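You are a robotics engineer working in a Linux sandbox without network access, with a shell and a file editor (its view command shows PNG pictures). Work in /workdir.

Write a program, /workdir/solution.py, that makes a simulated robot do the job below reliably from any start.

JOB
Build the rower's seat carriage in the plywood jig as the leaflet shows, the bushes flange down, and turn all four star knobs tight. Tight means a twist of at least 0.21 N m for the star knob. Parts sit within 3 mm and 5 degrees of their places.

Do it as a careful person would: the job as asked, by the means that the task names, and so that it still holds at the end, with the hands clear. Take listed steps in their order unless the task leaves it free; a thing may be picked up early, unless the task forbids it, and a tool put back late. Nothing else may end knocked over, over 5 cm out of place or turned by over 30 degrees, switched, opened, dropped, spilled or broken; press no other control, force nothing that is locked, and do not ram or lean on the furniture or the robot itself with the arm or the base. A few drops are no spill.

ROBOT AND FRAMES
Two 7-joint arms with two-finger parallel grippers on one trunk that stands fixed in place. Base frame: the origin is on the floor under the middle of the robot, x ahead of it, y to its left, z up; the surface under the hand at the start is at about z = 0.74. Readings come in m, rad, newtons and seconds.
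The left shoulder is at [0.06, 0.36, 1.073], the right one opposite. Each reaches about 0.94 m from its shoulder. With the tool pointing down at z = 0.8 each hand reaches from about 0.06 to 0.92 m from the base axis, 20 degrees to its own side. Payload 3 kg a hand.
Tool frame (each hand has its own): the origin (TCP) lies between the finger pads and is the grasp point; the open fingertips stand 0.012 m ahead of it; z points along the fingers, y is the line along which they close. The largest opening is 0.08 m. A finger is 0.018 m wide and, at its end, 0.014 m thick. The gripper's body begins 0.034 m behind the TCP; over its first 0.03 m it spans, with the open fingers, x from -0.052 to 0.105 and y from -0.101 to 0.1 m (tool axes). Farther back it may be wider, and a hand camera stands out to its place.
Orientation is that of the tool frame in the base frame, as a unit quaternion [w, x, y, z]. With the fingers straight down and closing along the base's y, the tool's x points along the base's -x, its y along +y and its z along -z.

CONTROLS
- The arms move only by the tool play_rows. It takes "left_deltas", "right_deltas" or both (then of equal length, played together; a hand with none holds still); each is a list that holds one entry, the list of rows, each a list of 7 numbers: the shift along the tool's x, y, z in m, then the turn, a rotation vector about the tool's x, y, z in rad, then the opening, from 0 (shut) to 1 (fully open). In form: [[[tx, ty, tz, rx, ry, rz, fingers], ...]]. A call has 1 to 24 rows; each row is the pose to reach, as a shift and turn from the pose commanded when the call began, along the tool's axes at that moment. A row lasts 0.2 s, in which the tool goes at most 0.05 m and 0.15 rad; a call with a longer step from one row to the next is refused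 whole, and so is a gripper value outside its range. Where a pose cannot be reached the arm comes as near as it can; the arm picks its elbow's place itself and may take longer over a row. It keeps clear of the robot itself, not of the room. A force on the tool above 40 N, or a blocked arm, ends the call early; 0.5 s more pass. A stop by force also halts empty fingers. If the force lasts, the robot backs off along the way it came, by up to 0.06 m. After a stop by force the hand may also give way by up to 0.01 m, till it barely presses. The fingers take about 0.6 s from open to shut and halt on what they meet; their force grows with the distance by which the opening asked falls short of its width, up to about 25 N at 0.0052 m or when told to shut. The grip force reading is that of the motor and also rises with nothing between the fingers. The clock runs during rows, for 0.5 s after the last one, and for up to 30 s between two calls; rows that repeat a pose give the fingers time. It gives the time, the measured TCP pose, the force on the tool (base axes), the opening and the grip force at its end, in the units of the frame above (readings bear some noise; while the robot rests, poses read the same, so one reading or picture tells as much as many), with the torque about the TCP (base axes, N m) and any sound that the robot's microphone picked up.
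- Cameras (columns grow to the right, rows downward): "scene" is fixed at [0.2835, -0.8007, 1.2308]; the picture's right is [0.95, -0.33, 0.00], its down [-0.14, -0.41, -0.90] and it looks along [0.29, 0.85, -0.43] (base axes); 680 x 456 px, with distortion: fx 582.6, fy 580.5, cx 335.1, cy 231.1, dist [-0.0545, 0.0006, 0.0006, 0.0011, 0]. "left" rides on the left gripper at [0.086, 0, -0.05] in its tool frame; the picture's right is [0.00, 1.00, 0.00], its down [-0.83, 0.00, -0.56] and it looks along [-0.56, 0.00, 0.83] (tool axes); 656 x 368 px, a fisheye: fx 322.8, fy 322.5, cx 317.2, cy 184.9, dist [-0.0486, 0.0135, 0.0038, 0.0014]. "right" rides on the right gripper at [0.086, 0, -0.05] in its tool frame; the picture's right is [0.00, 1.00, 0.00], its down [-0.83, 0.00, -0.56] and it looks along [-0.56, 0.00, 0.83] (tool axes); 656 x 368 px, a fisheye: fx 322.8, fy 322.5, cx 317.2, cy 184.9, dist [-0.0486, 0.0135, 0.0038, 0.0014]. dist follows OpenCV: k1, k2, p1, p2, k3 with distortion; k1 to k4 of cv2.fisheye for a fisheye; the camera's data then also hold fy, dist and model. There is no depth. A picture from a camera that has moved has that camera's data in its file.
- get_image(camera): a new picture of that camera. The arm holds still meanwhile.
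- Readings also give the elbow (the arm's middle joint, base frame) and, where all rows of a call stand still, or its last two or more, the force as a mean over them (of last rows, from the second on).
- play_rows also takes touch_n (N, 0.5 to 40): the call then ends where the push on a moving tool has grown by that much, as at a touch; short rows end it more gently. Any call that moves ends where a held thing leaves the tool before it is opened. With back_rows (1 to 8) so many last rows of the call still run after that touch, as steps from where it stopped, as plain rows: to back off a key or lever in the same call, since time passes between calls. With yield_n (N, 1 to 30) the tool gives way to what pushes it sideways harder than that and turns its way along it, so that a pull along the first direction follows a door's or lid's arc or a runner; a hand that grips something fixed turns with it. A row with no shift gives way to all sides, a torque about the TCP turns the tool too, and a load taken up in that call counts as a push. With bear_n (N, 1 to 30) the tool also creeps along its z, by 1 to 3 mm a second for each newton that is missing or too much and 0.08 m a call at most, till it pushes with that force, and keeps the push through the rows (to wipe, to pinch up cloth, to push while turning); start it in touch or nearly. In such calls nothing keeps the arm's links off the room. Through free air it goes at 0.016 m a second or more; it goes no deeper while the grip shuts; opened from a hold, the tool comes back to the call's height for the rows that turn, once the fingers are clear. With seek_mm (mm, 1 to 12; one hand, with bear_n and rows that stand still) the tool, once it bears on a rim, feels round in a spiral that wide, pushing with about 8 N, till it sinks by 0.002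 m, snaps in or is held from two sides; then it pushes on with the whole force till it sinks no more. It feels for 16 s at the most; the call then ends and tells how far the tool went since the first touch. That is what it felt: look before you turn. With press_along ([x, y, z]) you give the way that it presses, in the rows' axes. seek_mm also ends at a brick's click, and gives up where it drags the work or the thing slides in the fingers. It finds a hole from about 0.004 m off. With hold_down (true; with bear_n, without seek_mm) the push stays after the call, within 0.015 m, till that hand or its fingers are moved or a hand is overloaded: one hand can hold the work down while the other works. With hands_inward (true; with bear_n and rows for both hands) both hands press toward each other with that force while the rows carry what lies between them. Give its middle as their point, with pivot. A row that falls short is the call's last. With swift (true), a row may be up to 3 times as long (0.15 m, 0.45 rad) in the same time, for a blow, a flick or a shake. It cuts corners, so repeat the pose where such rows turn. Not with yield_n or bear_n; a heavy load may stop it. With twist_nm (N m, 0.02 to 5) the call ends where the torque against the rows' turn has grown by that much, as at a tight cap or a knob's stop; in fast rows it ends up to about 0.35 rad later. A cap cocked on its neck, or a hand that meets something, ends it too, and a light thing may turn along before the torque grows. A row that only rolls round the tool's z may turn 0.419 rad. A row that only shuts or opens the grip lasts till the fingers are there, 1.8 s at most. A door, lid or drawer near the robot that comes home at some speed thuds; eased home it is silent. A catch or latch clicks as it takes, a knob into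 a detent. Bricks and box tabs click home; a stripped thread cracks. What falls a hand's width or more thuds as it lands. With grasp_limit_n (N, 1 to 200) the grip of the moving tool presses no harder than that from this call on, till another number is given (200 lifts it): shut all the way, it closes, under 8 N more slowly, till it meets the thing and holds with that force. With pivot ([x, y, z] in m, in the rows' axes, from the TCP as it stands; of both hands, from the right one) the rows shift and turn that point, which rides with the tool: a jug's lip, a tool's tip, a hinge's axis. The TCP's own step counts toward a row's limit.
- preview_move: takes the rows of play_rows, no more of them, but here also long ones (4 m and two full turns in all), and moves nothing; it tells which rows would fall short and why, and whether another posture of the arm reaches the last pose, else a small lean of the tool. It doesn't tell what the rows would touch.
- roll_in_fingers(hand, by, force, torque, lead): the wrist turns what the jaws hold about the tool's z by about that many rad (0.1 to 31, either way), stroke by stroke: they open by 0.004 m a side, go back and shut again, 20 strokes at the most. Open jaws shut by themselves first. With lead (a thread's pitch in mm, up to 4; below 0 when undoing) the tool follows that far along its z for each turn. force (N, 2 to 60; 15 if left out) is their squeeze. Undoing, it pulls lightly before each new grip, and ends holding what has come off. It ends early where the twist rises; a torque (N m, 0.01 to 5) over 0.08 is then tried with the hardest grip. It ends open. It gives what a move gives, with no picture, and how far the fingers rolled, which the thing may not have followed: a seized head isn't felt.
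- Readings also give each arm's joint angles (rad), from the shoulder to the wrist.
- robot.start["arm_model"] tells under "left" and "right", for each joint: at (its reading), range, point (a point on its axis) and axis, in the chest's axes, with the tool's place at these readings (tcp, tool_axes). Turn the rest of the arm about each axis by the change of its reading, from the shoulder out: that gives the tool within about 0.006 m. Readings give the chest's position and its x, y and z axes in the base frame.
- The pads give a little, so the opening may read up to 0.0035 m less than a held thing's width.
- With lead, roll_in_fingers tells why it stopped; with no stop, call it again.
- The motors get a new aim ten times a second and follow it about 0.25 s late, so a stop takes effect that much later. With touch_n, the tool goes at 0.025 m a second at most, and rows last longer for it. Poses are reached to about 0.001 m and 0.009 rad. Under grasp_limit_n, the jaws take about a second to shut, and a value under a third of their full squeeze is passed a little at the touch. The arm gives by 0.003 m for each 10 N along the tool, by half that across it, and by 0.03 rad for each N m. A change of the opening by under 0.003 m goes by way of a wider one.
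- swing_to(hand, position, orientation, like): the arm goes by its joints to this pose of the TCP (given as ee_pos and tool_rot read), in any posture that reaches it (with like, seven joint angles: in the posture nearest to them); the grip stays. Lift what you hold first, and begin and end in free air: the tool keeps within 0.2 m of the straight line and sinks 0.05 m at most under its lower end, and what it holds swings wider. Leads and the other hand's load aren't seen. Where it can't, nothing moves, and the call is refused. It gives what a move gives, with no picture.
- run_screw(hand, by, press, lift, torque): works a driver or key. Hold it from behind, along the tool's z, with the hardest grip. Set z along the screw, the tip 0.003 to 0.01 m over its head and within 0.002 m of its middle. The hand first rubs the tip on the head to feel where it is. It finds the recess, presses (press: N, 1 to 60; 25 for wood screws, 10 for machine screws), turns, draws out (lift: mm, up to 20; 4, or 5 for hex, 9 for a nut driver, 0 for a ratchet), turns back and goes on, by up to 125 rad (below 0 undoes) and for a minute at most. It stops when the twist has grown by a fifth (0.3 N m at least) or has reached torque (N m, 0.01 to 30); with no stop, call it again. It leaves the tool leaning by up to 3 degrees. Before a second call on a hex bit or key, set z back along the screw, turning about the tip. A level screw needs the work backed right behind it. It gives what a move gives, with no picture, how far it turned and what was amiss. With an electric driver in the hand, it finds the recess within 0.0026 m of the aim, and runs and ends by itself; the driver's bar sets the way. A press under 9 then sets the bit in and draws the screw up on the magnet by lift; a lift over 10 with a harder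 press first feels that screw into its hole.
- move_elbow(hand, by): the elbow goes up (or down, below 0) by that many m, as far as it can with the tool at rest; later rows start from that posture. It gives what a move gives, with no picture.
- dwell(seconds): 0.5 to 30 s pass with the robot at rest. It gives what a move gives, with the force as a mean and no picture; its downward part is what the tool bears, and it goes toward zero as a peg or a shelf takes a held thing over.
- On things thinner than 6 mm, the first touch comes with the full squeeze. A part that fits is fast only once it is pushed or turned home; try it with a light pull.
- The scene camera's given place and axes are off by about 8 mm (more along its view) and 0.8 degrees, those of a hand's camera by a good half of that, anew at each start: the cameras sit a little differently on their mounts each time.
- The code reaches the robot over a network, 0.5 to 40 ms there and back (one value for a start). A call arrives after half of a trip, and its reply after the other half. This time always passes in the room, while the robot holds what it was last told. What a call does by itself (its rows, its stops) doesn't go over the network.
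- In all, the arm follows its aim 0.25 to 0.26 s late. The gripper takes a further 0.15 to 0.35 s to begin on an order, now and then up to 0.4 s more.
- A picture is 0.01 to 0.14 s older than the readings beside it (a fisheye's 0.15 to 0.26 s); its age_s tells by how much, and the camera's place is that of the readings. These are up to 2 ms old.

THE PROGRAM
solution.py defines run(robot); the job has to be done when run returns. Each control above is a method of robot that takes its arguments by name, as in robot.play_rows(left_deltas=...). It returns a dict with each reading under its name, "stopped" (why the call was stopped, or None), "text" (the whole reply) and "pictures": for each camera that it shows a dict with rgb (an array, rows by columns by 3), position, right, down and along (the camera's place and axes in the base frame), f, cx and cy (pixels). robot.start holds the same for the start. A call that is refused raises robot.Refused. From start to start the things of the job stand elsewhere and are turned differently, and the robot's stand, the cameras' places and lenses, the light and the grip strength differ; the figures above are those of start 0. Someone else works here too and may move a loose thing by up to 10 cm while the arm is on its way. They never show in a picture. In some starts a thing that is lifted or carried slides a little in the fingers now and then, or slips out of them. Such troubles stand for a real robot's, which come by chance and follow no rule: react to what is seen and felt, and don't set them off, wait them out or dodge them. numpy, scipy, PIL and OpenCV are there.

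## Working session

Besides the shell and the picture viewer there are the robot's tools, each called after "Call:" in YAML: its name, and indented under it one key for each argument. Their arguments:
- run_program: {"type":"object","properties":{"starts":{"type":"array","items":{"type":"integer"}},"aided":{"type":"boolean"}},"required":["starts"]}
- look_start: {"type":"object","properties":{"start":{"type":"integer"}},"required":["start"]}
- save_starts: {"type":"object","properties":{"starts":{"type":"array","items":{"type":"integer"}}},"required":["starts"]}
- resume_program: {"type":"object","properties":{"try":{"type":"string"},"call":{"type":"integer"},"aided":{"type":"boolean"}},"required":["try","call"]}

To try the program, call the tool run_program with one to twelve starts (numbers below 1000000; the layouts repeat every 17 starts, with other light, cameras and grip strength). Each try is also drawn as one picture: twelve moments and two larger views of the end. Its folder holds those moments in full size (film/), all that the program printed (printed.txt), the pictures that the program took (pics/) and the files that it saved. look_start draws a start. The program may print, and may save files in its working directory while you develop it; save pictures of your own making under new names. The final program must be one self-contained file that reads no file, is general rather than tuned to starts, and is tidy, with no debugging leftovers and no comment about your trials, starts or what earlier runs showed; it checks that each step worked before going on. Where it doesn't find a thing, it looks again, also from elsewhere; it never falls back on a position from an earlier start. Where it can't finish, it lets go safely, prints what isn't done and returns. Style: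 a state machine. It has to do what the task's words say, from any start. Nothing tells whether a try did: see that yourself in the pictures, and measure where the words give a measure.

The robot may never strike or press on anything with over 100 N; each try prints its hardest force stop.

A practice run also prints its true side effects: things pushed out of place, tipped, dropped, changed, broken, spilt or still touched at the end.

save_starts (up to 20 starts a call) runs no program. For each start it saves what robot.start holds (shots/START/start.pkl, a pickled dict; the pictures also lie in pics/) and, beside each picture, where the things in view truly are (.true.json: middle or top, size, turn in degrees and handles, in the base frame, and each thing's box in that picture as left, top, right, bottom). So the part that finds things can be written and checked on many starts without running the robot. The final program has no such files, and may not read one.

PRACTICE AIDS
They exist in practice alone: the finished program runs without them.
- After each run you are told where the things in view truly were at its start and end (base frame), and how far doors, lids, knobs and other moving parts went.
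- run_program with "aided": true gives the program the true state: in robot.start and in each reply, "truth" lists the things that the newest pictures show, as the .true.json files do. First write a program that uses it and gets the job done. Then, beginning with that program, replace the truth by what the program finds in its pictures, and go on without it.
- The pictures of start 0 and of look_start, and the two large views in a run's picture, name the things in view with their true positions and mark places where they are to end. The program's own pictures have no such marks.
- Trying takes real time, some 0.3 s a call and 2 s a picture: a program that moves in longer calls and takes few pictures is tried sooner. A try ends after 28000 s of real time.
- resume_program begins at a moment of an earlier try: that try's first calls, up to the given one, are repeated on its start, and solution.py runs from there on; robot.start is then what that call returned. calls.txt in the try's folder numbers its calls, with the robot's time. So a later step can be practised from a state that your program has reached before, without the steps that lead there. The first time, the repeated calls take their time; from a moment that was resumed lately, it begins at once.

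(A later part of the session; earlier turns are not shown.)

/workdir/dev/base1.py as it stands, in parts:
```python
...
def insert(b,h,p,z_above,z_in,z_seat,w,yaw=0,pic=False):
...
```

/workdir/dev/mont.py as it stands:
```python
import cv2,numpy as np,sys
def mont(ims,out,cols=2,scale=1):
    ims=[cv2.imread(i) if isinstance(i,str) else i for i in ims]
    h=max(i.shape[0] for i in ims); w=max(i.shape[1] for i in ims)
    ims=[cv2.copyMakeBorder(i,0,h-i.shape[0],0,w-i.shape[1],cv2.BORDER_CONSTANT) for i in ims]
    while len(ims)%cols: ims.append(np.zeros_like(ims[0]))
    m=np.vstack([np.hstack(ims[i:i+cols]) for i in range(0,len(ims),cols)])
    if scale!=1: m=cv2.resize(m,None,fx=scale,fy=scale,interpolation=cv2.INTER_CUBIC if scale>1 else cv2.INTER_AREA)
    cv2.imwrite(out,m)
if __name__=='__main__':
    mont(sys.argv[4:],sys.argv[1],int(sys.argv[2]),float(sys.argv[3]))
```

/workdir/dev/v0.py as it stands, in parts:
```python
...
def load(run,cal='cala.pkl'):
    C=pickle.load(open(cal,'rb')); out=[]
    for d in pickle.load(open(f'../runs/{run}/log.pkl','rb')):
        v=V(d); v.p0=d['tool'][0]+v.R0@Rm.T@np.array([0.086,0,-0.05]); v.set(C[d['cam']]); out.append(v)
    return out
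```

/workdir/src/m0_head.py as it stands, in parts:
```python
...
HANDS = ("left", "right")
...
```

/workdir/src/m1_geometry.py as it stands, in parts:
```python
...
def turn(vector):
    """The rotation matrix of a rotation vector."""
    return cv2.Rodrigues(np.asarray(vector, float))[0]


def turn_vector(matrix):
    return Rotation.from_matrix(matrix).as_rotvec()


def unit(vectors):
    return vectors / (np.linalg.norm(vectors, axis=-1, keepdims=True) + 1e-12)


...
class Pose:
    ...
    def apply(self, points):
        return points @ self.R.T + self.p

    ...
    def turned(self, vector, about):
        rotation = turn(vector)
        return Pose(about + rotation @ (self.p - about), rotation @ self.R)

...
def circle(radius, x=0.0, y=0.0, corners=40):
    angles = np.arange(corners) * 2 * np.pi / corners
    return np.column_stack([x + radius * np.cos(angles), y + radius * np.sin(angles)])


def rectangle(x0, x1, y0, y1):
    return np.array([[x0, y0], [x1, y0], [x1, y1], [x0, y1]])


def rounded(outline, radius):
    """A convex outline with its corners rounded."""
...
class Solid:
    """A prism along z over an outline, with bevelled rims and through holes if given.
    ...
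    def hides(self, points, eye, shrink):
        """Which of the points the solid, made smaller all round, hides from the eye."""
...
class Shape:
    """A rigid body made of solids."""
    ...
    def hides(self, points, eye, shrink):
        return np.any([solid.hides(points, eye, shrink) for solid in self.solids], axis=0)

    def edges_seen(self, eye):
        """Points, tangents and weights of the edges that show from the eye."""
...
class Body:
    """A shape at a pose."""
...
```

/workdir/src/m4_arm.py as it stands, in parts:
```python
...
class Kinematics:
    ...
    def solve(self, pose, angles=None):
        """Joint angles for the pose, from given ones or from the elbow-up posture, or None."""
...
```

Call:
run_program:
  starts: [1,2,5,7]
  aided: true

```text
start 1: the program ran to its end; ended at 136 s after 127 calls; force stops 0; side effects: none; picture: runs/008_start1/film.png
truly, at the start (base frame, m): flanged bush middle [0.653, 0.473, 0.775], turned -17.0 degrees; large roller middle [0.459, -0.21, 0.764], turned -127.0 degrees; flanged bush middle [0.706, 0.231, 0.766], turned 95.0 degrees; large roller middle [0.777, 0.044, 0.764], turned -3.0 degrees; flanged bush middle [0.734, 0.169, 0.766], turned 94.0 degrees; small roller middle [0.388, 0.044, 0.764], turned -177.0 degrees; flanged bush middle [0.536, 0.6, 0.766], turned -65.0 degrees; small roller middle [0.415, -0.017, 0.764], turned -21.0 degrees; seat block middle [0.489, 0.306, 0.766], turned 89.0 degrees; cover plate middle [0.703, -0.219, 0.763], turned -62.0 degrees; star knob middle [0.612, 0.348, 0.76], turned -71.0 degrees; star knob middle [0.482, 0.407, 0.751], turned -32.0 degrees; star knob middle [0.562, 0.522, 0.751], turned 105.0 degrees; star knob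 middle [0.777, 0.269, 0.751], turned 17.0 degrees; axle plate middle [0.607, 0.1, 0.789], turned -90.0 degrees; plate rest middle [0.684, -0.234, 0.746], turned -76.0 degrees
truly, at the end (base frame, m): flanged bush middle [0.653, 0.473, 0.775], turned -17.0 degrees; large roller middle [0.459, -0.21, 0.764], turned -127.0 degrees; flanged bush middle [0.706, 0.231, 0.766], turned 95.0 degrees; large roller middle [0.777, 0.044, 0.764], turned -3.0 degrees; flanged bush middle [0.734, 0.169, 0.766], turned 94.0 degrees; small roller middle [0.388, 0.044, 0.764], turned -177.0 degrees; flanged bush middle [0.536, 0.6, 0.766], turned -65.0 degrees; small roller middle [0.415, -0.017, 0.764], turned -21.0 degrees; seat block middle [0.489, 0.306, 0.766], turned 89.0 degrees; cover plate middle [0.703, -0.219, 0.763], turned -62.0 degrees; star knob middle [0.612, 0.348, 0.76], turned -71.0 degrees; star knob middle [0.482, 0.407, 0.751], turned -32.0 degrees; star knob middle [0.562, 0.522, 0.751], turned 105.0 degrees; star knob middle [0.777, 0.269, 0.751], turned 17.0 degrees; peg board middle [0.67, 0.395, 0.752], turned -90.0 degrees

start 2: the program ran to its end; ended at 135 s after 127 calls; force stops 0; side effects: none; picture: runs/008_start2/film.png
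truly, at the start (base frame, m): flanged bush middle [0.717, 0.266, 0.775], turned -42.0 degrees; large roller middle [0.72, -0.461, 0.764], turned 87.0 degrees; flanged bush middle [0.777, 0.082, 0.766], turned -139.0 degrees; large roller middle [0.502, -0.122, 0.764], turned 12.0 degrees; flanged bush middle [0.816, 0.416, 0.766], turned 151.0 degrees; small roller middle [0.589, -0.236, 0.764], turned 75.0 degrees; flanged bush middle [0.719, 0.473, 0.766], turned 8.0 degrees; small roller middle [0.505, -0.218, 0.764], turned -140.0 degrees; seat block middle [0.583, 0.268, 0.766], turned -75.0 degrees; cover plate middle [0.888, -0.34, 0.76], turned 80.0 degrees; star knob middle [0.701, 0.182, 0.76], turned -12.0 degrees; star knob middle [0.791, -0.008, 0.751], turned -128.0 degrees; star knob middle [0.807, 0.24, 0.751], turned -134.0 degrees; star knob middle [0.805, 0.173, 0.751], turned 10.0 degrees; axle plate middle [0.657, 0.0, 0.789], turned -90.0 degrees; peg board middle [0.695, 0.284, 0.752], turned -94.0 degrees
truly, at the end (base frame, m): flanged bush middle [0.717, 0.266, 0.775], turned -42.0 degrees; large roller middle [0.72, -0.461, 0.764], turned 87.0 degrees; flanged bush middle [0.777, 0.082, 0.766], turned -139.0 degrees; large roller middle [0.502, -0.122, 0.764], turned 12.0 degrees; flanged bush middle [0.816, 0.416, 0.766], turned 151.0 degrees; small roller middle [0.589, -0.236, 0.764], turned 75.0 degrees; flanged bush middle [0.719, 0.473, 0.766], turned 8.0 degrees; small roller middle [0.505, -0.218, 0.764], turned -140.0 degrees; seat block middle [0.583, 0.268, 0.766], turned -75.0 degrees; cover plate middle [0.888, -0.34, 0.76], turned 80.0 degrees; star knob middle [0.701, 0.182, 0.76], turned -12.0 degrees; star knob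 middle [0.791, -0.008, 0.751], turned -128.0 degrees; star knob middle [0.807, 0.24, 0.751], turned -134.0 degrees; star knob middle [0.805, 0.173, 0.751], turned 10.0 degrees

start 5: the program ran to its end; ended at 131 s after 127 calls; force stops 0; side effects: none; picture: runs/008_start5/film.png
truly, at the start (base frame, m): flanged bush middle [0.783, 0.214, 0.766], turned -120.0 degrees; large roller middle [0.496, -0.084, 0.764], turned 128.0 degrees; flanged bush middle [0.711, 0.235, 0.748], turned 11.0 degrees; large roller middle [0.415, 0.104, 0.764], turned 48.0 degrees; flanged bush middle [0.698, 0.567, 0.766], turned 118.0 degrees; small roller middle [0.737, 0.02, 0.764], turned -116.0 degrees; flanged bush middle [0.744, 0.146, 0.766], turned -98.0 degrees; small roller middle [0.42, -0.085, 0.764], turned 169.0 degrees; seat block middle [0.533, 0.35, 0.766], turned 148.0 degrees; cover plate middle [0.673, -0.278, 0.76], turned -43.0 degrees; star knob middle [0.661, 0.254, 0.754], turned -1.0 degrees; star knob middle [0.787, 0.375, 0.751], turned -164.0 degrees; star knob middle [0.53, 0.441, 0.751], turned -49.0 degrees; star knob middle [0.646, 0.33, 0.76], turned -109.0 degrees; plate rest middle [0.625, -0.219, 0.746], turned -86.0 degrees; peg board middle [0.67, 0.395, 0.752], turned -90.0 degrees
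truly, at the end (base frame, m): flanged bush middle [0.783, 0.214, 0.766], turned -120.0 degrees; large roller middle [0.496, -0.084, 0.764], turned 128.0 degrees; flanged bush middle [0.711, 0.235, 0.748], turned 11.0 degrees; large roller middle [0.415, 0.104, 0.764], turned 48.0 degrees; flanged bush middle [0.698, 0.567, 0.766], turned 118.0 degrees; small roller middle [0.737, 0.02, 0.764], turned -116.0 degrees; flanged bush middle [0.744, 0.146, 0.766], turned -98.0 degrees; small roller middle [0.42, -0.085, 0.764], turned 169.0 degrees; seat block middle [0.533, 0.35, 0.766], turned 148.0 degrees; cover plate middle [0.673, -0.278, 0.76], turned -43.0 degrees; star knob middle [0.661, 0.254, 0.754], turned -1.0 degrees; star knob middle [0.787, 0.375, 0.751], turned -164.0 degrees; star knob middle [0.53, 0.441, 0.751], turned -49.0 degrees; star knob middle [0.646, 0.33, 0.76], turned -109.0 degrees; plate rest middle [0.625, -0.219, 0.746], turned -86.0 degrees; peg board middle [0.67, 0.395, 0.752], turned -90.0 degrees

start 7: the program ran to its end; ended at 129 s after 124 calls; force stops 0; side effects: none; picture: runs/008_start7/film.png
truly, at the start (base frame, m): flanged bush middle [0.631, 0.164, 0.766], turned -164.0 degrees; large roller middle [0.567, -0.33, 0.764], turned 169.0 degrees; flanged bush middle [0.649, 0.395, 0.748], turned -104.0 degrees; large roller middle [0.629, -0.433, 0.764], turned 114.0 degrees; flanged bush middle [0.532, 0.152, 0.766], turned -130.0 degrees; small roller middle [0.702, -0.333, 0.764], turned -174.0 degrees; flanged bush middle [0.582, 0.063, 0.766], turned -25.0 degrees; small roller middle [0.582, -0.211, 0.764], turned -32.0 degrees; seat block middle [0.508, 0.05, 0.766], turned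 -149.0 degrees; cover plate middle [0.841, -0.335, 0.763], turned 90.0 degrees; star knob middle [0.944, 0.349, 0.751], turned 160.0 degrees; star knob middle [0.583, -0.036, 0.751], turned -97.0 degrees; star knob middle [0.589, 0.226, 0.751], turned 13.0 degrees; star knob middle [0.849, 0.019, 0.751], turned 16.0 degrees; peg board middle [0.741, 0.286, 0.752], turned -95.0 degrees; axle plate middle [0.707, -0.05, 0.789], turned -90.0 degrees
truly, at the end (base frame, m): flanged bush middle [0.631, 0.164, 0.766], turned -164.0 degrees; large roller middle [0.567, -0.33, 0.764], turned 169.0 degrees; flanged bush middle [0.649, 0.395, 0.748], turned -104.0 degrees; large roller middle [0.629, -0.433, 0.764], turned 114.0 degrees; flanged bush middle [0.532, 0.152, 0.766], turned -130.0 degrees; small roller middle [0.702, -0.333, 0.764], turned -174.0 degrees; flanged bush middle [0.582, 0.063, 0.766], turned -25.0 degrees; small roller middle [0.582, -0.211, 0.764], turned -32.0 degrees; seat block middle [0.508, 0.05, 0.766], turned -149.0 degrees; cover plate middle [0.841, -0.335, 0.763], turned 90.0 degrees; star knob middle [0.944, 0.349, 0.751], turned 160.0 degrees; star knob middle [0.583, -0.036, 0.751], turned -97.0 degrees; star knob middle [0.589, 0.226, 0.751], turned 13.0 degrees; star knob middle [0.849, 0.019, 0.751], turned 16.0 degrees
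skip cal left 0 0.3
```

```bash
ls /workdir/runs; df -h /workdir | tail -1
```

```text
002_start0
003_start0
004_start0
005_start0
006_start0
007_start0
008_start1
008_start2
008_start5
008_start7
/dev/vda        252G  1.8G   80G   3% /
```

```bash
cd /workdir/src; cat > m2_things.py <<'E'
# ---------------------------------------------------------------------------------------------
# The things of the job. A frame's origin is in the middle of the underside, with z up; the
# plates' x points to their wide side.

PLATE_OUTLINE = rounded(np.array([[-0.06, -0.07], [0.008, -0.105], [0.06, -0.105], [0.06, 0.105],
                                  [0.008, 0.105], [-0.06, 0.07]]), 0.006)
WIDE_STUDS = ((0.028, 0.075), (0.028, -0.075))
NARROW_STUDS = ((-0.038, 0.048), (-0.038, -0.048))
STUDS = WIDE_STUDS + NARROW_STUDS
DOWELS = ((0.044, 0.026), (0.044, -0.026))
PLATE_TOP, STUD_TOP, DOWEL_TOP = 0.022, 0.0855, 0.037
BUSH_HEIGHT, FLANGE, COVER_THICKNESS = 0.052, 0.002, 0.004
THREAD_PITCH = 0.00125


def star():
    angles = np.arange(48) * np.pi / 24
    radii = 0.0144 + 0.0016 * np.cos(6 * angles)
    return np.column_stack([radii * np.cos(angles), radii * np.sin(angles)])


def jig_shape():
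    stops = [(0.061, 0.077, 0.056, 0.095), (-0.077, -0.061, 0.025, 0.062),
             (0.014, 0.052, 0.106, 0.122)]
    screws = [circle(0.004, 0.0007 + 0.072 * a, 0.116 * b) for a, b in product((-1, 1), repeat=2)]
    return Shape(
        Solid(rectangle(-0.083, 0.084, -0.127, 0.127), 0, 0.012, holes=screws, spacing=0.007),
        Solid(PLATE_OUTLINE, 0.012, PLATE_TOP, spacing=0.005),
        *[Solid(rectangle(x0, x1, *sorted((side * y0, side * y1))), 0.012, PLATE_TOP, spacing=0.008)
          for x0, x1, y0, y1 in stops for side in (-1, 1)],
        *[Solid(circle(0.004, *at, corners=16), PLATE_TOP, STUD_TOP, spacing=0.007) for at in STUDS],
        *[Solid(circle(0.003, *at, corners=8), PLATE_TOP, DOWEL_TOP, spacing=0.02) for at in DOWELS])


def roller_shape(radius):
    return Shape(Solid(circle(radius), 0, 0.0488, bevel=0.0012, holes=[circle(0.0075)]))


@lru_cache(maxsize=None)
def hand_shape(opening_mm):
    """Fingers, gripper body and camera in the tool's frame."""
    half = opening_mm / 2000
    fingers = [Solid(rectangle(-width, width, *sorted((side * half, side * (half + depth)))), z0, z1)
               for side in (-1, 1)
               for width, depth, z0, z1 in ((0.009, 0.015, -0.006, 0.012), (0.011, 0.026, -0.036, -0.006))]
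    return Shape(*fingers,
                 Solid(rectangle(-0.052, 0.04, -0.101, 0.101), -0.11, -0.034, spacing=0.008),
                 Solid(rectangle(0.04, 0.105, -0.02, 0.02), -0.10, -0.034, spacing=0.006))


@dataclass(frozen=True)
class Rest:
    """A way to lie on a level surface: a turn from upright, and the yaw after which it repeats."""
    name: str
    tip: tuple
    period: float


@dataclass(frozen=True, eq=False)
class Kind:
    """What a thing looks like: its shape, the paint seen at its swatch and how it can lie."""
    name: str
    count: int
    shape: Shape
    paint: str
    swatch: np.ndarray
    rests: tuple
    coarse: bool = False

    def resting(self, rest, yaw, spot):
        """The pose in a rest, with the shape's middle over a spot on the supporting surface."""
        R = turn(yaw * Z) @ turn(rest.tip)
        offset = -(R @ self.shape.middle)
        offset[2] = -(self.shape.corners @ R[2]).min()
        return Pose(spot + offset, R)


def axis_swatch(z0, z1):
    return np.linspace(z0 * Z, z1 * Z, 4)


def flat_swatch(half_x, half_y, z, x=0.0):
    return np.array([[x + a * half_x, b * half_y, z] for a, b in product((-1, 0, 1), repeat=2)])


def upright(period):
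    return Rest("upright", (0, 0, 0), period)


FULL, HALF, QUARTER = 2 * np.pi, np.pi, np.pi / 2
ROLLER_RESTS = (upright(0), Rest("lying", (0, QUARTER, 0), HALF))

JIG = Kind("jig", 1, jig_shape(), "black", flat_swatch(0.04, 0.06, PLATE_TOP, 0.008),
           (upright(FULL),), coarse=True)
LEAFLET = Kind("leaflet", 1,
               Shape(Solid(np.array([[-0.093, 0], [0.1, 0], [0.062, 0.265]]), -0.21, 0.21, spacing=0.012)),
               "any", np.array([[0, 0.1, 0]]), (Rest("upright", (QUARTER, 0, 0), FULL),), coarse=True)
PEG_BOARD = Kind("peg board", 1,
                 Shape(Solid(rectangle(-0.06, 0.06, -0.125, 0.125), 0, 0.009, spacing=0.008),
                       *[Solid(circle(0.0035, 0.04, y, 8), 0.009, 0.024, spacing=0.005)
                         for y in (-0.075, -0.025, 0.025, 0.075)]),
                 "wood", flat_swatch(0.04, 0.1, 0.009), (upright(FULL),), coarse=True)
PLATE_REST = Kind("plate rest", 1,
                  Shape(Solid(rectangle(-0.04, 0.04, -0.026, 0.026), 0, 0.004, spacing=0.005),
                        *[Solid(rectangle(-0.05, 0.05, y, y + 0.01), 0, 0.012, spacing=0.005)
                          for y in (-0.036, 0.026)]),
                  "wood", flat_swatch(0.03, 0.028, 0.008), (upright(HALF),), coarse=True)
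BUSH = Kind("bush", 4,
            Shape(Solid(circle(0.007), 0, BUSH_HEIGHT, holes=[circle(0.0045)]),
                  Solid(circle(0.011), 0, FLANGE)),
            "grey", axis_swatch(0.01, 0.045),
            (upright(0), Rest("lying", (0, QUARTER + 0.08, 0), FULL), Rest("inverted", (0, HALF, 0), 0)))
LARGE_ROLLER = Kind("large roller", 2, roller_shape(0.022), "grey", axis_swatch(0.01, 0.035), ROLLER_RESTS)
SMALL_ROLLER = Kind("small roller", 2, roller_shape(0.014), "red", axis_swatch(0.005, 0.035), ROLLER_RESTS)
BLOCK = Kind("seat block", 1,
             Shape(Solid(rectangle(-0.011, 0.011, -0.04, 0.04), 0, 0.051,
                         holes=[circle(0.0035, 0, y) for _, y in DOWELS], spacing=0.004)),
             "blue", flat_swatch(0.004, 0.025, 0.025),
             (upright(HALF), Rest("lying", (0, QUARTER, 0), HALF), Rest("on end", (QUARTER, 0, 0), HALF)))
COVER = Kind("cover plate", 1,
             Shape(Solid(PLATE_OUTLINE, 0, COVER_THICKNESS, holes=[circle(0.0047, *at) for at in STUDS],
                         spacing=0.007),
                   Solid(rounded(rectangle(-0.0065, 0.0115, -0.024, 0.024), 0.003), COVER_THICKNESS, 0.022,
                         spacing=0.004)),
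             "black", flat_swatch(0.002, 0.015, 0.015, 0.0025), (upright(FULL),), coarse=True)
KNOB = Kind("star knob", 4, Shape(Solid(star(), 0.01, 0.022), Solid(circle(0.009), 0, 0.01)),
            "black", flat_swatch(0.005, 0.005, 0.017),
            (upright(FULL / 6), Rest("tipped", (0.9, 0, 0), FULL), Rest("lying", (QUARTER, 0, 0), FULL),
             Rest("inverted", (HALF, 0, 0), FULL / 6)))


@dataclass(eq=False)
class Thing(Body):
    """A thing on the table, as last seen."""
    kind: Kind = None
    score: float = 0.0

    @classmethod
    def of(cls, kind, pose):
        return cls(kind.shape, pose, kind)
E
cat > m3_vision.py <<'E'
# ---------------------------------------------------------------------------------------------
# Seeing

CAMERA_MOUNT = Pose(np.array([0.086, 0.0, -0.05]), turn(-0.5934 * Y) @ turn(QUARTER * Z))


class Camera:
    """A hand camera: how it sits on its mount, and which colour it gives the grey table."""

    def __init__(self):
        self.error = Pose(np.zeros(3))
        self.greys = []

    def grey(self, rgb):
        if len(self.greys) < 5:
            pixels = rgb[8:280:4, 60:-60:4].reshape(-1, 3)
            brightness = pixels.mean(1)
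            plain = np.ptp(pixels, axis=1) < 0.25 * brightness
            plain &= brightness > 0.6 * np.median(brightness)
            self.greys.append(np.median(pixels[plain] if plain.sum() > 100 else pixels, axis=0))
        return np.median(self.greys, axis=0).astype(np.float32)


class View:
    """One picture of a hand camera, with the maps that the matching reads."""

    def __init__(self, picture, camera, tcp, opening):
        self.camera = camera
        axes = np.array([picture["right"], picture["down"], picture["along"]]).T
        axes = Rotation.from_matrix(axes).as_matrix()
        self.tool = Pose(tcp, axes @ CAMERA_MOUNT.R.T)
        self.hand = Body(hand_shape(round(opening * 1000)), self.tool)
        self.focal = np.array([picture["f"], picture["fy"]])
        self.centre = np.array([picture["cx"], picture["cy"]])
        self.distortion = np.array(picture["dist"])
        rgb = picture["rgb"].astype(np.float32)
        self.colour = cv2.GaussianBlur(rgb / camera.grey(rgb), (0, 0), 0.7)

    @property
    def pose(self):
        return self.tool @ CAMERA_MOUNT @ self.camera.error

    def project(self, points, pose=None):
        local = (pose or self.pose).local(points)
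        across = np.hypot(local[..., 0], local[..., 1]) + 1e-12
        angle = np.minimum(np.arctan2(across, local[..., 2]), 1.4)
        square, k = angle * angle, self.distortion
        bent = angle * (1 + square * (k[0] + square * (k[1] + square * (k[2] + square * k[3]))))
        return local[..., :2] * (bent / across)[..., None] * self.focal + self.centre

    def linearise(self, points):
        """Pixels of the points, and how they move with each axis of the base frame."""
        pixels = self.project(points + 1e-4 * np.vstack([np.zeros(3), np.eye(3)])[:, None])
        return pixels[0], (pixels[1:] - pixels[0]).transpose(1, 2, 0) * 1e4

    @staticmethod
    def read(image, pixels):
        columns = np.clip(pixels[..., 0] + 0.5, 0, image.shape[1] - 1).astype(np.intp)
        rows = np.clip(pixels[..., 1] + 0.5, 0, image.shape[0] - 1).astype(np.intp)
        return image[rows, columns]

    @cached_property
    def usable(self):
        """The pixels inside the lens's circle and off the fingers."""
        mask = np.zeros(self.colour.shape[:2], np.uint8)
        cv2.circle(mask, tuple(map(int, self.centre)), int(1.0 * self.focal[0]), 1, -1)
        for finger in self.hand.shape.solids[:4]:
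            pixels = self.project(self.tool.apply(finger.corners)).astype(np.int32)
            cv2.fillConvexPoly(mask, cv2.convexHull(pixels), 0)
        return cv2.erode(mask, np.ones((7, 7), np.uint8), borderValue=0) > 0

    @cached_property
    def grain(self):
        """Each pixel's edge direction as a complex number of twice its angle, 1 long if sharp."""
        dx, dy = (cv2.Sobel(self.colour, -1, a, 1 - a, scale=0.125) for a in (1, 0))
        xx, yy, xy = (cv2.GaussianBlur(product.mean(2), (0, 0), 0.7)
                      for product in (dx * dx, dy * dy, dx * dy))
        floor = 0.012 ** 2 + 3 * np.median(xx + yy)
        return ((xx - yy + 2j * xy) / (xx + yy + floor) * self.usable).astype(np.complex64)

    @cached_property
    def coarse_grain(self):
        wide = cv2.GaussianBlur(self.grain.real, (0, 0), 3) + 1j * cv2.GaussianBlur(self.grain.imag, (0, 0), 3)
        return wide / np.maximum(np.abs(wide), 0.4)

    @cached_property
    def paints(self):
        red, green, blue = np.moveaxis(self.colour + 0.03, 2, 0)
        level = (red + green + blue) / 3
        paints = {"red": (red > 1.7 * green) & (red > 1.5 * blue),
                  "blue": (blue > 1.7 * red) & (blue > 0.25),
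                  "black": (level < 0.46) & (red < 1.35 * blue) & (blue < 1.6 * red),
                  "any": level > 0}
        paints["wood"] = (red > 1.5 * blue) & ~paints["red"]
        paints["grey"] = (level > 0.3) & ~(paints["wood"] | paints["red"] | paints["blue"])
        return paints

    @cached_property
    def busy(self):
        """The pixels near an edge."""
        return cv2.dilate((np.abs(self.grain) > 0.5).astype(np.uint8), np.ones((13, 13), np.uint8)) > 0

    def hidden(self, points, bodies):
        """Which points lie behind one of the bodies."""
        eye = self.pose.p
        hidden = np.zeros(len(points), bool)
        rays = unit(points - eye)
        for body in bodies:
            offset = body.middle - eye
            near = np.flatnonzero(offset @ offset - (rays @ offset) ** 2 < (body.shape.radius + 0.002) ** 2)
            if len(near):
                hidden[near] |= body.shape.hides(body.pose.local(points[near]), body.pose.local(eye), 0.0005)
        return hidden

    def outline(self, body, others=()):
        """The body's edges as this view should show them, or None if too little shows."""
        points, tangents, weights = body.shape.edges_seen(body.pose.local(self.pose.p))
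        points, tangents = body.pose.apply(points), tangents @ body.pose.R.T
        pixels, slopes = self.linearise(points)
        along = np.einsum("nij,nj->ni", slopes, tangents)
        weights = weights * np.linalg.norm(along, axis=1) / np.linalg.norm(slopes, axis=(1, 2))
        shown = self.read(self.usable, pixels) & ~self.hidden(points, others)
        share = weights[shown].sum() / (weights.sum() + 1e-9)
        if share < 0.3:
            return None
        return Outline(points[shown], pixels[shown], slopes[shown], unit(along[shown, ::-1] * [1, -1]),
                       weights[shown] / weights[shown].sum(), share)

    def edge_offsets(self, outline, reach):
        """For each point of an outline, the way in pixels to the edge across it, and its strength."""
        steps = np.arange(-reach - 1, reach + 1.1, 0.5)
        pixels = (outline.pixels[:, None] + steps[:, None] * outline.normals[:, None]).astype(np.float32)
        profile = cv2.remap(self.colour, pixels[..., 0], pixels[..., 1], cv2.INTER_LINEAR)
        slope = np.sqrt(((profile[:, 2:] - profile[:, :-2]) ** 2).mean(2))
        before, here, after = slope[:, :-2], slope[:, 1:-1], slope[:, 2:]
        strength = here ** 2 / (here ** 2 + 0.02 ** 2) * ((here >= before) & (here > after))
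        best = (strength * here ** 0.3 * np.exp(-0.5 * (steps[2:-2] / (0.7 * reach)) ** 2)).argmax(1)
        before, here, after, strength = (a[np.arange(len(best)), best] for a in (before, here, after, strength))
        fraction = np.clip((before - after) / (2 * np.minimum(before - 2 * here + after, -1e-9)), -0.5, 0.5)
        return steps[2:-2][best] + 0.5 * fraction, strength


@dataclass
class Outline:
    points: np.ndarray
    pixels: np.ndarray
    slopes: np.ndarray
    normals: np.ndarray
    weights: np.ndarray
    share: float

    def agreement(self, grain, shifts):
        """How well the picture's edges follow the outline, for each shift of the body."""
        pixels = self.pixels + np.einsum("nij,sj->sni", self.slopes, shifts, optimize=True)
        expected = self.weights * (self.normals[:, 0] - 1j * self.normals[:, 1]) ** 2
        return (View.read(grain, pixels) @ expected).real


def match(thing, views, others=(), shifts=np.zeros((1, 3)), coarse=False):
    """A score up to 1 for the thing at each shift from its pose, by its edges and its paint."""
    total, weight = np.zeros(len(shifts)), 0.0
    swatch = thing.pose.apply(thing.kind.swatch)
    for view in views:
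        outline = view.outline(thing, others)
        if outline is None:
            continue
        edges = outline.agreement(view.coarse_grain if coarse else view.grain, shifts)
        shown = view.read(view.usable, view.project(swatch)) & ~view.hidden(swatch, others)
        if shown.any():
            paint = view.read(view.paints[thing.kind.paint], view.project(swatch[shown] + shifts[:, None]))
            edges = edges * np.minimum(1, 0.2 + 1.2 * paint.mean(1))
        total += outline.share ** 2 * edges
        weight += outline.share ** 2
    return total / max(weight, 0.4)


def fit(body, views, freedom, others=(), reaches=(5, 3, 2, 1.5), axes=np.eye(3), camera=None):
    """Moves the body, and the camera on its mount if given, till the edges meet the pictures'.

    The freedom is how far the body is expected to be off: three shifts and three turns about its
    middle, along the axes.
    """
    stiffness = np.diag(1 / np.r_[freedom, np.repeat([0.005, 0.01], 3) if camera else np.full(6, 1e-9)] ** 2)
    moved = np.zeros(12)
    for reach in reaches:
        rows, offsets, weights = [], [], []
        for view in views:
            outline = view.outline(body, others)
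            if outline is None:
                continue
            offset, strength = view.edge_offsets(outline, reach)
            pull = np.einsum("ni,nij->nj", outline.normals, outline.slopes)
            eye = view.pose
            rows.append(np.hstack([pull @ axes, np.cross(outline.points - body.middle, pull) @ axes,
                                   -pull @ eye.R, -np.cross(outline.points - eye.p, pull) @ eye.R]))
            offsets.append(offset)
            weights.append(strength * outline.weights * len(offset))
        if not rows:
            return
        rows, offsets, weights = np.vstack(rows), np.concatenate(offsets), np.concatenate(weights)
        step = np.zeros(12)
        for scale in (reach, 0.5 * reach, 0.3 * reach, 0.3 * reach):
            robust = weights / (1 + ((offsets - rows @ step) / scale) ** 2) ** 2
            step = np.linalg.solve(rows.T @ (rows * robust[:, None]) + stiffness,
                                   rows.T @ (robust * offsets) - stiffness @ moved)
        moved += step
        body.pose = body.pose.turned(axes @ step[3:6], body.middle).moved(axes @ step[:3])
        if camera:
            camera.error = camera.error @ Pose(step[6:9], turn(step[9:]))


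def best_views(views, point, count):
    """The views that show the point from nearest by."""
    def remoteness(view):
        pixel = view.project(point)
        off_centre = np.linalg.norm((pixel - view.centre) / view.focal)
        return np.linalg.norm(view.pose.p - point) * (1 + 0.4 * off_centre ** 2)
    return sorted((view for view in views if view.read(view.usable, view.project(point))), key=remoteness)[:count]
E
cat > ../dev/util.py <<'E'
import sys,pickle,glob,time,os,importlib,numpy as np,cv2
sys.path.insert(0,'/workdir/dev')
from mont import mont
np.set_printoptions(precision=4,suppress=True,linewidth=170)
src=''.join(open(f).read()+'\n\n' for f in sorted(glob.glob('/workdir/src/m*.py')))
open('/workdir/dev/allsrc.py','w').write(src)
from allsrc import *
def loadviews(run):
    L=pickle.load(open(glob.glob(f'/workdir/runs/{run}/log.pkl')[-1],'rb')); cams={h:Camera() for h in HANDS}; vs=[]
    for d in L:
        if d['cam']=='scene': continue
        v=View(d,cams[d['cam']],np.array(d['tool'][0]),d.get('opening',0.08)); v.d=d; v.name=d['name']; vs.append(v)
    return vs,cams
def truth(vs):
    T={}
    for v in vs:
        for t in v.d.get('truth') or []: T[(t['name'],tuple(t['centre']))]=t
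    return list(T.values())
def overlay(v,bodies,scale=2,at=None,half=60,gain=1.0):
    im=np.clip(v.d['rgb'][...,::-1]*gain,0,255).astype(np.uint8); o=np.zeros(2)
    if at is not None:
        c=v.project(at).round().astype(int); o=c-half
        im=cv2.getRectSubPix(im,(2*half+1,2*half+1),tuple(map(float,c)))
    im=cv2.resize(im,None,fx=scale,fy=scale,interpolation=cv2.INTER_CUBIC)
    for b in bodies:
        ol=v.outline(b,[x for x in bodies if x is not b])
        if ol is None: continue
        for p in (ol.pixels-o+0.5)*scale-0.5: cv2.circle(im,tuple((p*16).astype(int)),12 if scale<3 else 18,(0,255,0),-1,cv2.LINE_AA,4)
    return im
def mosaic(vs,z=0.74,x=(0.2,1.15),y=(-0.75,0.8),res=0.0012):
    Xg,Yg=np.meshgrid(np.arange(x[1],x[0],-res),np.arange(y[1],y[0],-res),indexing='ij'); P=np.stack([Xg,Yg,np.full_like(Xg,z)],-1)
    best=np.full(Xg.shape,1e9); out=np.zeros((*Xg.shape,3),np.float32)
    for v in vs:
        uv=v.project(P).astype(np.float32); d=np.linalg.norm(P-v.pose.p,axis=-1)+10*~v.read(v.usable,uv)
        im=cv2.remap(v.colour,uv[...,0],uv[...,1],cv2.INTER_LINEAR); m=(d<best)&(d<5); out[m]=im[m]; best[m]=d[m]
    return np.clip(out*128,0,255).astype(np.uint8)[...,::-1].copy()
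E
cd ../dev; cat > t1.py <<'E'
from util import *
print(CAMERA_MOUNT.R.T)
ims=[]
for run in ['008_start1','008_start2','008_start5','008_start7']:
    vs,cams=loadviews(run); T=truth(vs)
    J=[np.array(t['centre']) for t in T if t['name']=='axle plate'][0]
    for h in HANDS:
        jig=Thing.of(JIG,Pose(J*[1,1,0]+[0.003,-0.002,0.74]))
        cv=[v for v in vs if v.name=='cal' and v.camera is cams[h]]; t=time.time()
        fit(jig,cv,[0.01,0.01,0.001,1e-4,1e-4,0.05],reaches=(14,10,6,4,3,2,2,1.5,1.5),camera=cams[h])
        print(run,h,len(cv),jig.pose.p,turn_vector(jig.pose.R),cams[h].error.p*1000,turn_vector(cams[h].error.R)*1000,match(jig,cv),round(time.time()-t,1))
    m=mosaic([v for v in vs if v.name=='survey'],x=(J[0]-0.45,J[0]+0.5),y=(J[1]-0.75,J[1]+0.75),res=0.0025); ims.append(m)
mont(ims,'../pics/a.png',2)
vs,cams=loadviews('005_start0'); C=pickle.load(open('cala.pkl','rb'))
for h in HANDS:
    jig=Thing.of(JIG,Pose(np.array([0.66,0.05,0.74]))); cv=[v for v in vs if v.camera is cams[h]]
    fit(jig,cv,[0.01,0.01,0.001,1e-4,1e-4,0.05],reaches=(14,10,6,4,3,2,2,1.5,1.5),camera=cams[h])
    print(h,jig.pose.p,turn_vector(jig.pose.R),cams[h].error.p*1000,turn_vector(cams[h].error.R)*1000,C[h]*1000)
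im=overlay(cv[5],[jig],2,gain=1.4); im[cv2.resize((~cv[5].usable).astype(np.uint8),None,fx=2,fy=2)>0,2]=150
cv2.imwrite('../pics/b.png',im)
E
python3 t1.py
```

```text
[[ 0.      1.      0.    ]
 [-0.829   0.     -0.5592]
 [-0.5592  0.      0.829 ]]
008_start1 left 10 [0.6071 0.1001 0.7402] [ 0.     -0.     -0.0015] [ 2.5235 -2.73   -0.4501] [4.211  8.1385 3.3782] [0.6503] 1.0
008_start1 right 10 [0.6071 0.1001 0.7403] [ 0.     -0.     -0.0024] [ 2.7619 -3.4983 -8.7121] [-9.8735  3.517   4.1501] [0.6212] 1.2
008_start2 left 10 [0.6569 0.0004 0.7399] [ 0.     -0.      0.0011] [ 0.8518  2.2401 -0.1271] [-4.5483  3.5187  5.6837] [0.6492] 0.8
008_start2 right 10 [0.6569 0.0004 0.7397] [ 0.     -0.     -0.0006] [ 2.7954  0.6197 -5.9093] [ 3.1878 -3.0838 -5.5035] [0.6841] 0.8
008_start5 left 10 [0.6071 0.1003 0.7401] [ 0.     -0.      0.0011] [1.4832 2.6306 3.5992] [-3.7976 -6.4283 -1.9069] [0.6845] 0.8
008_start5 right 10 [0.6071 0.1005 0.74  ] [ 0.     -0.      0.0003] [4.5021 5.1225 2.3723] [ 8.0675  4.7785 -0.8843] [0.6721] 0.8
008_start7 left 9 [ 0.7073 -0.05    0.74  ] [ 0.     -0.     -0.0016] [0.079  4.1325 3.289 ] [-7.3598 -0.4755 -2.4214] [0.6484] 0.9
008_start7 right 10 [ 0.7072 -0.0498  0.7394] [ 0.     -0.     -0.0006] [ 5.6184  2.6187 -1.918 ] [-0.1572 -2.8587  5.7133] [0.6928] 0.7
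left [0.6569 0.0503 0.7399] [ 0.     -0.     -0.0008] [-1.2132 -1.1865 -7.866 ] [-3.6209 -0.8481  2.2905] [-1.5598 -1.5787 -7.6839 -5.2665  0.5074  1.9563]
right [0.657  0.0503 0.7393] [ 0.     -0.     -0.0005] [-2.3063  0.2096  2.2678] [-8.0119  2.8771  0.3873] [ -2.1913  -0.3945   2.4857 -10.5856   2.3791   0.2845]
```

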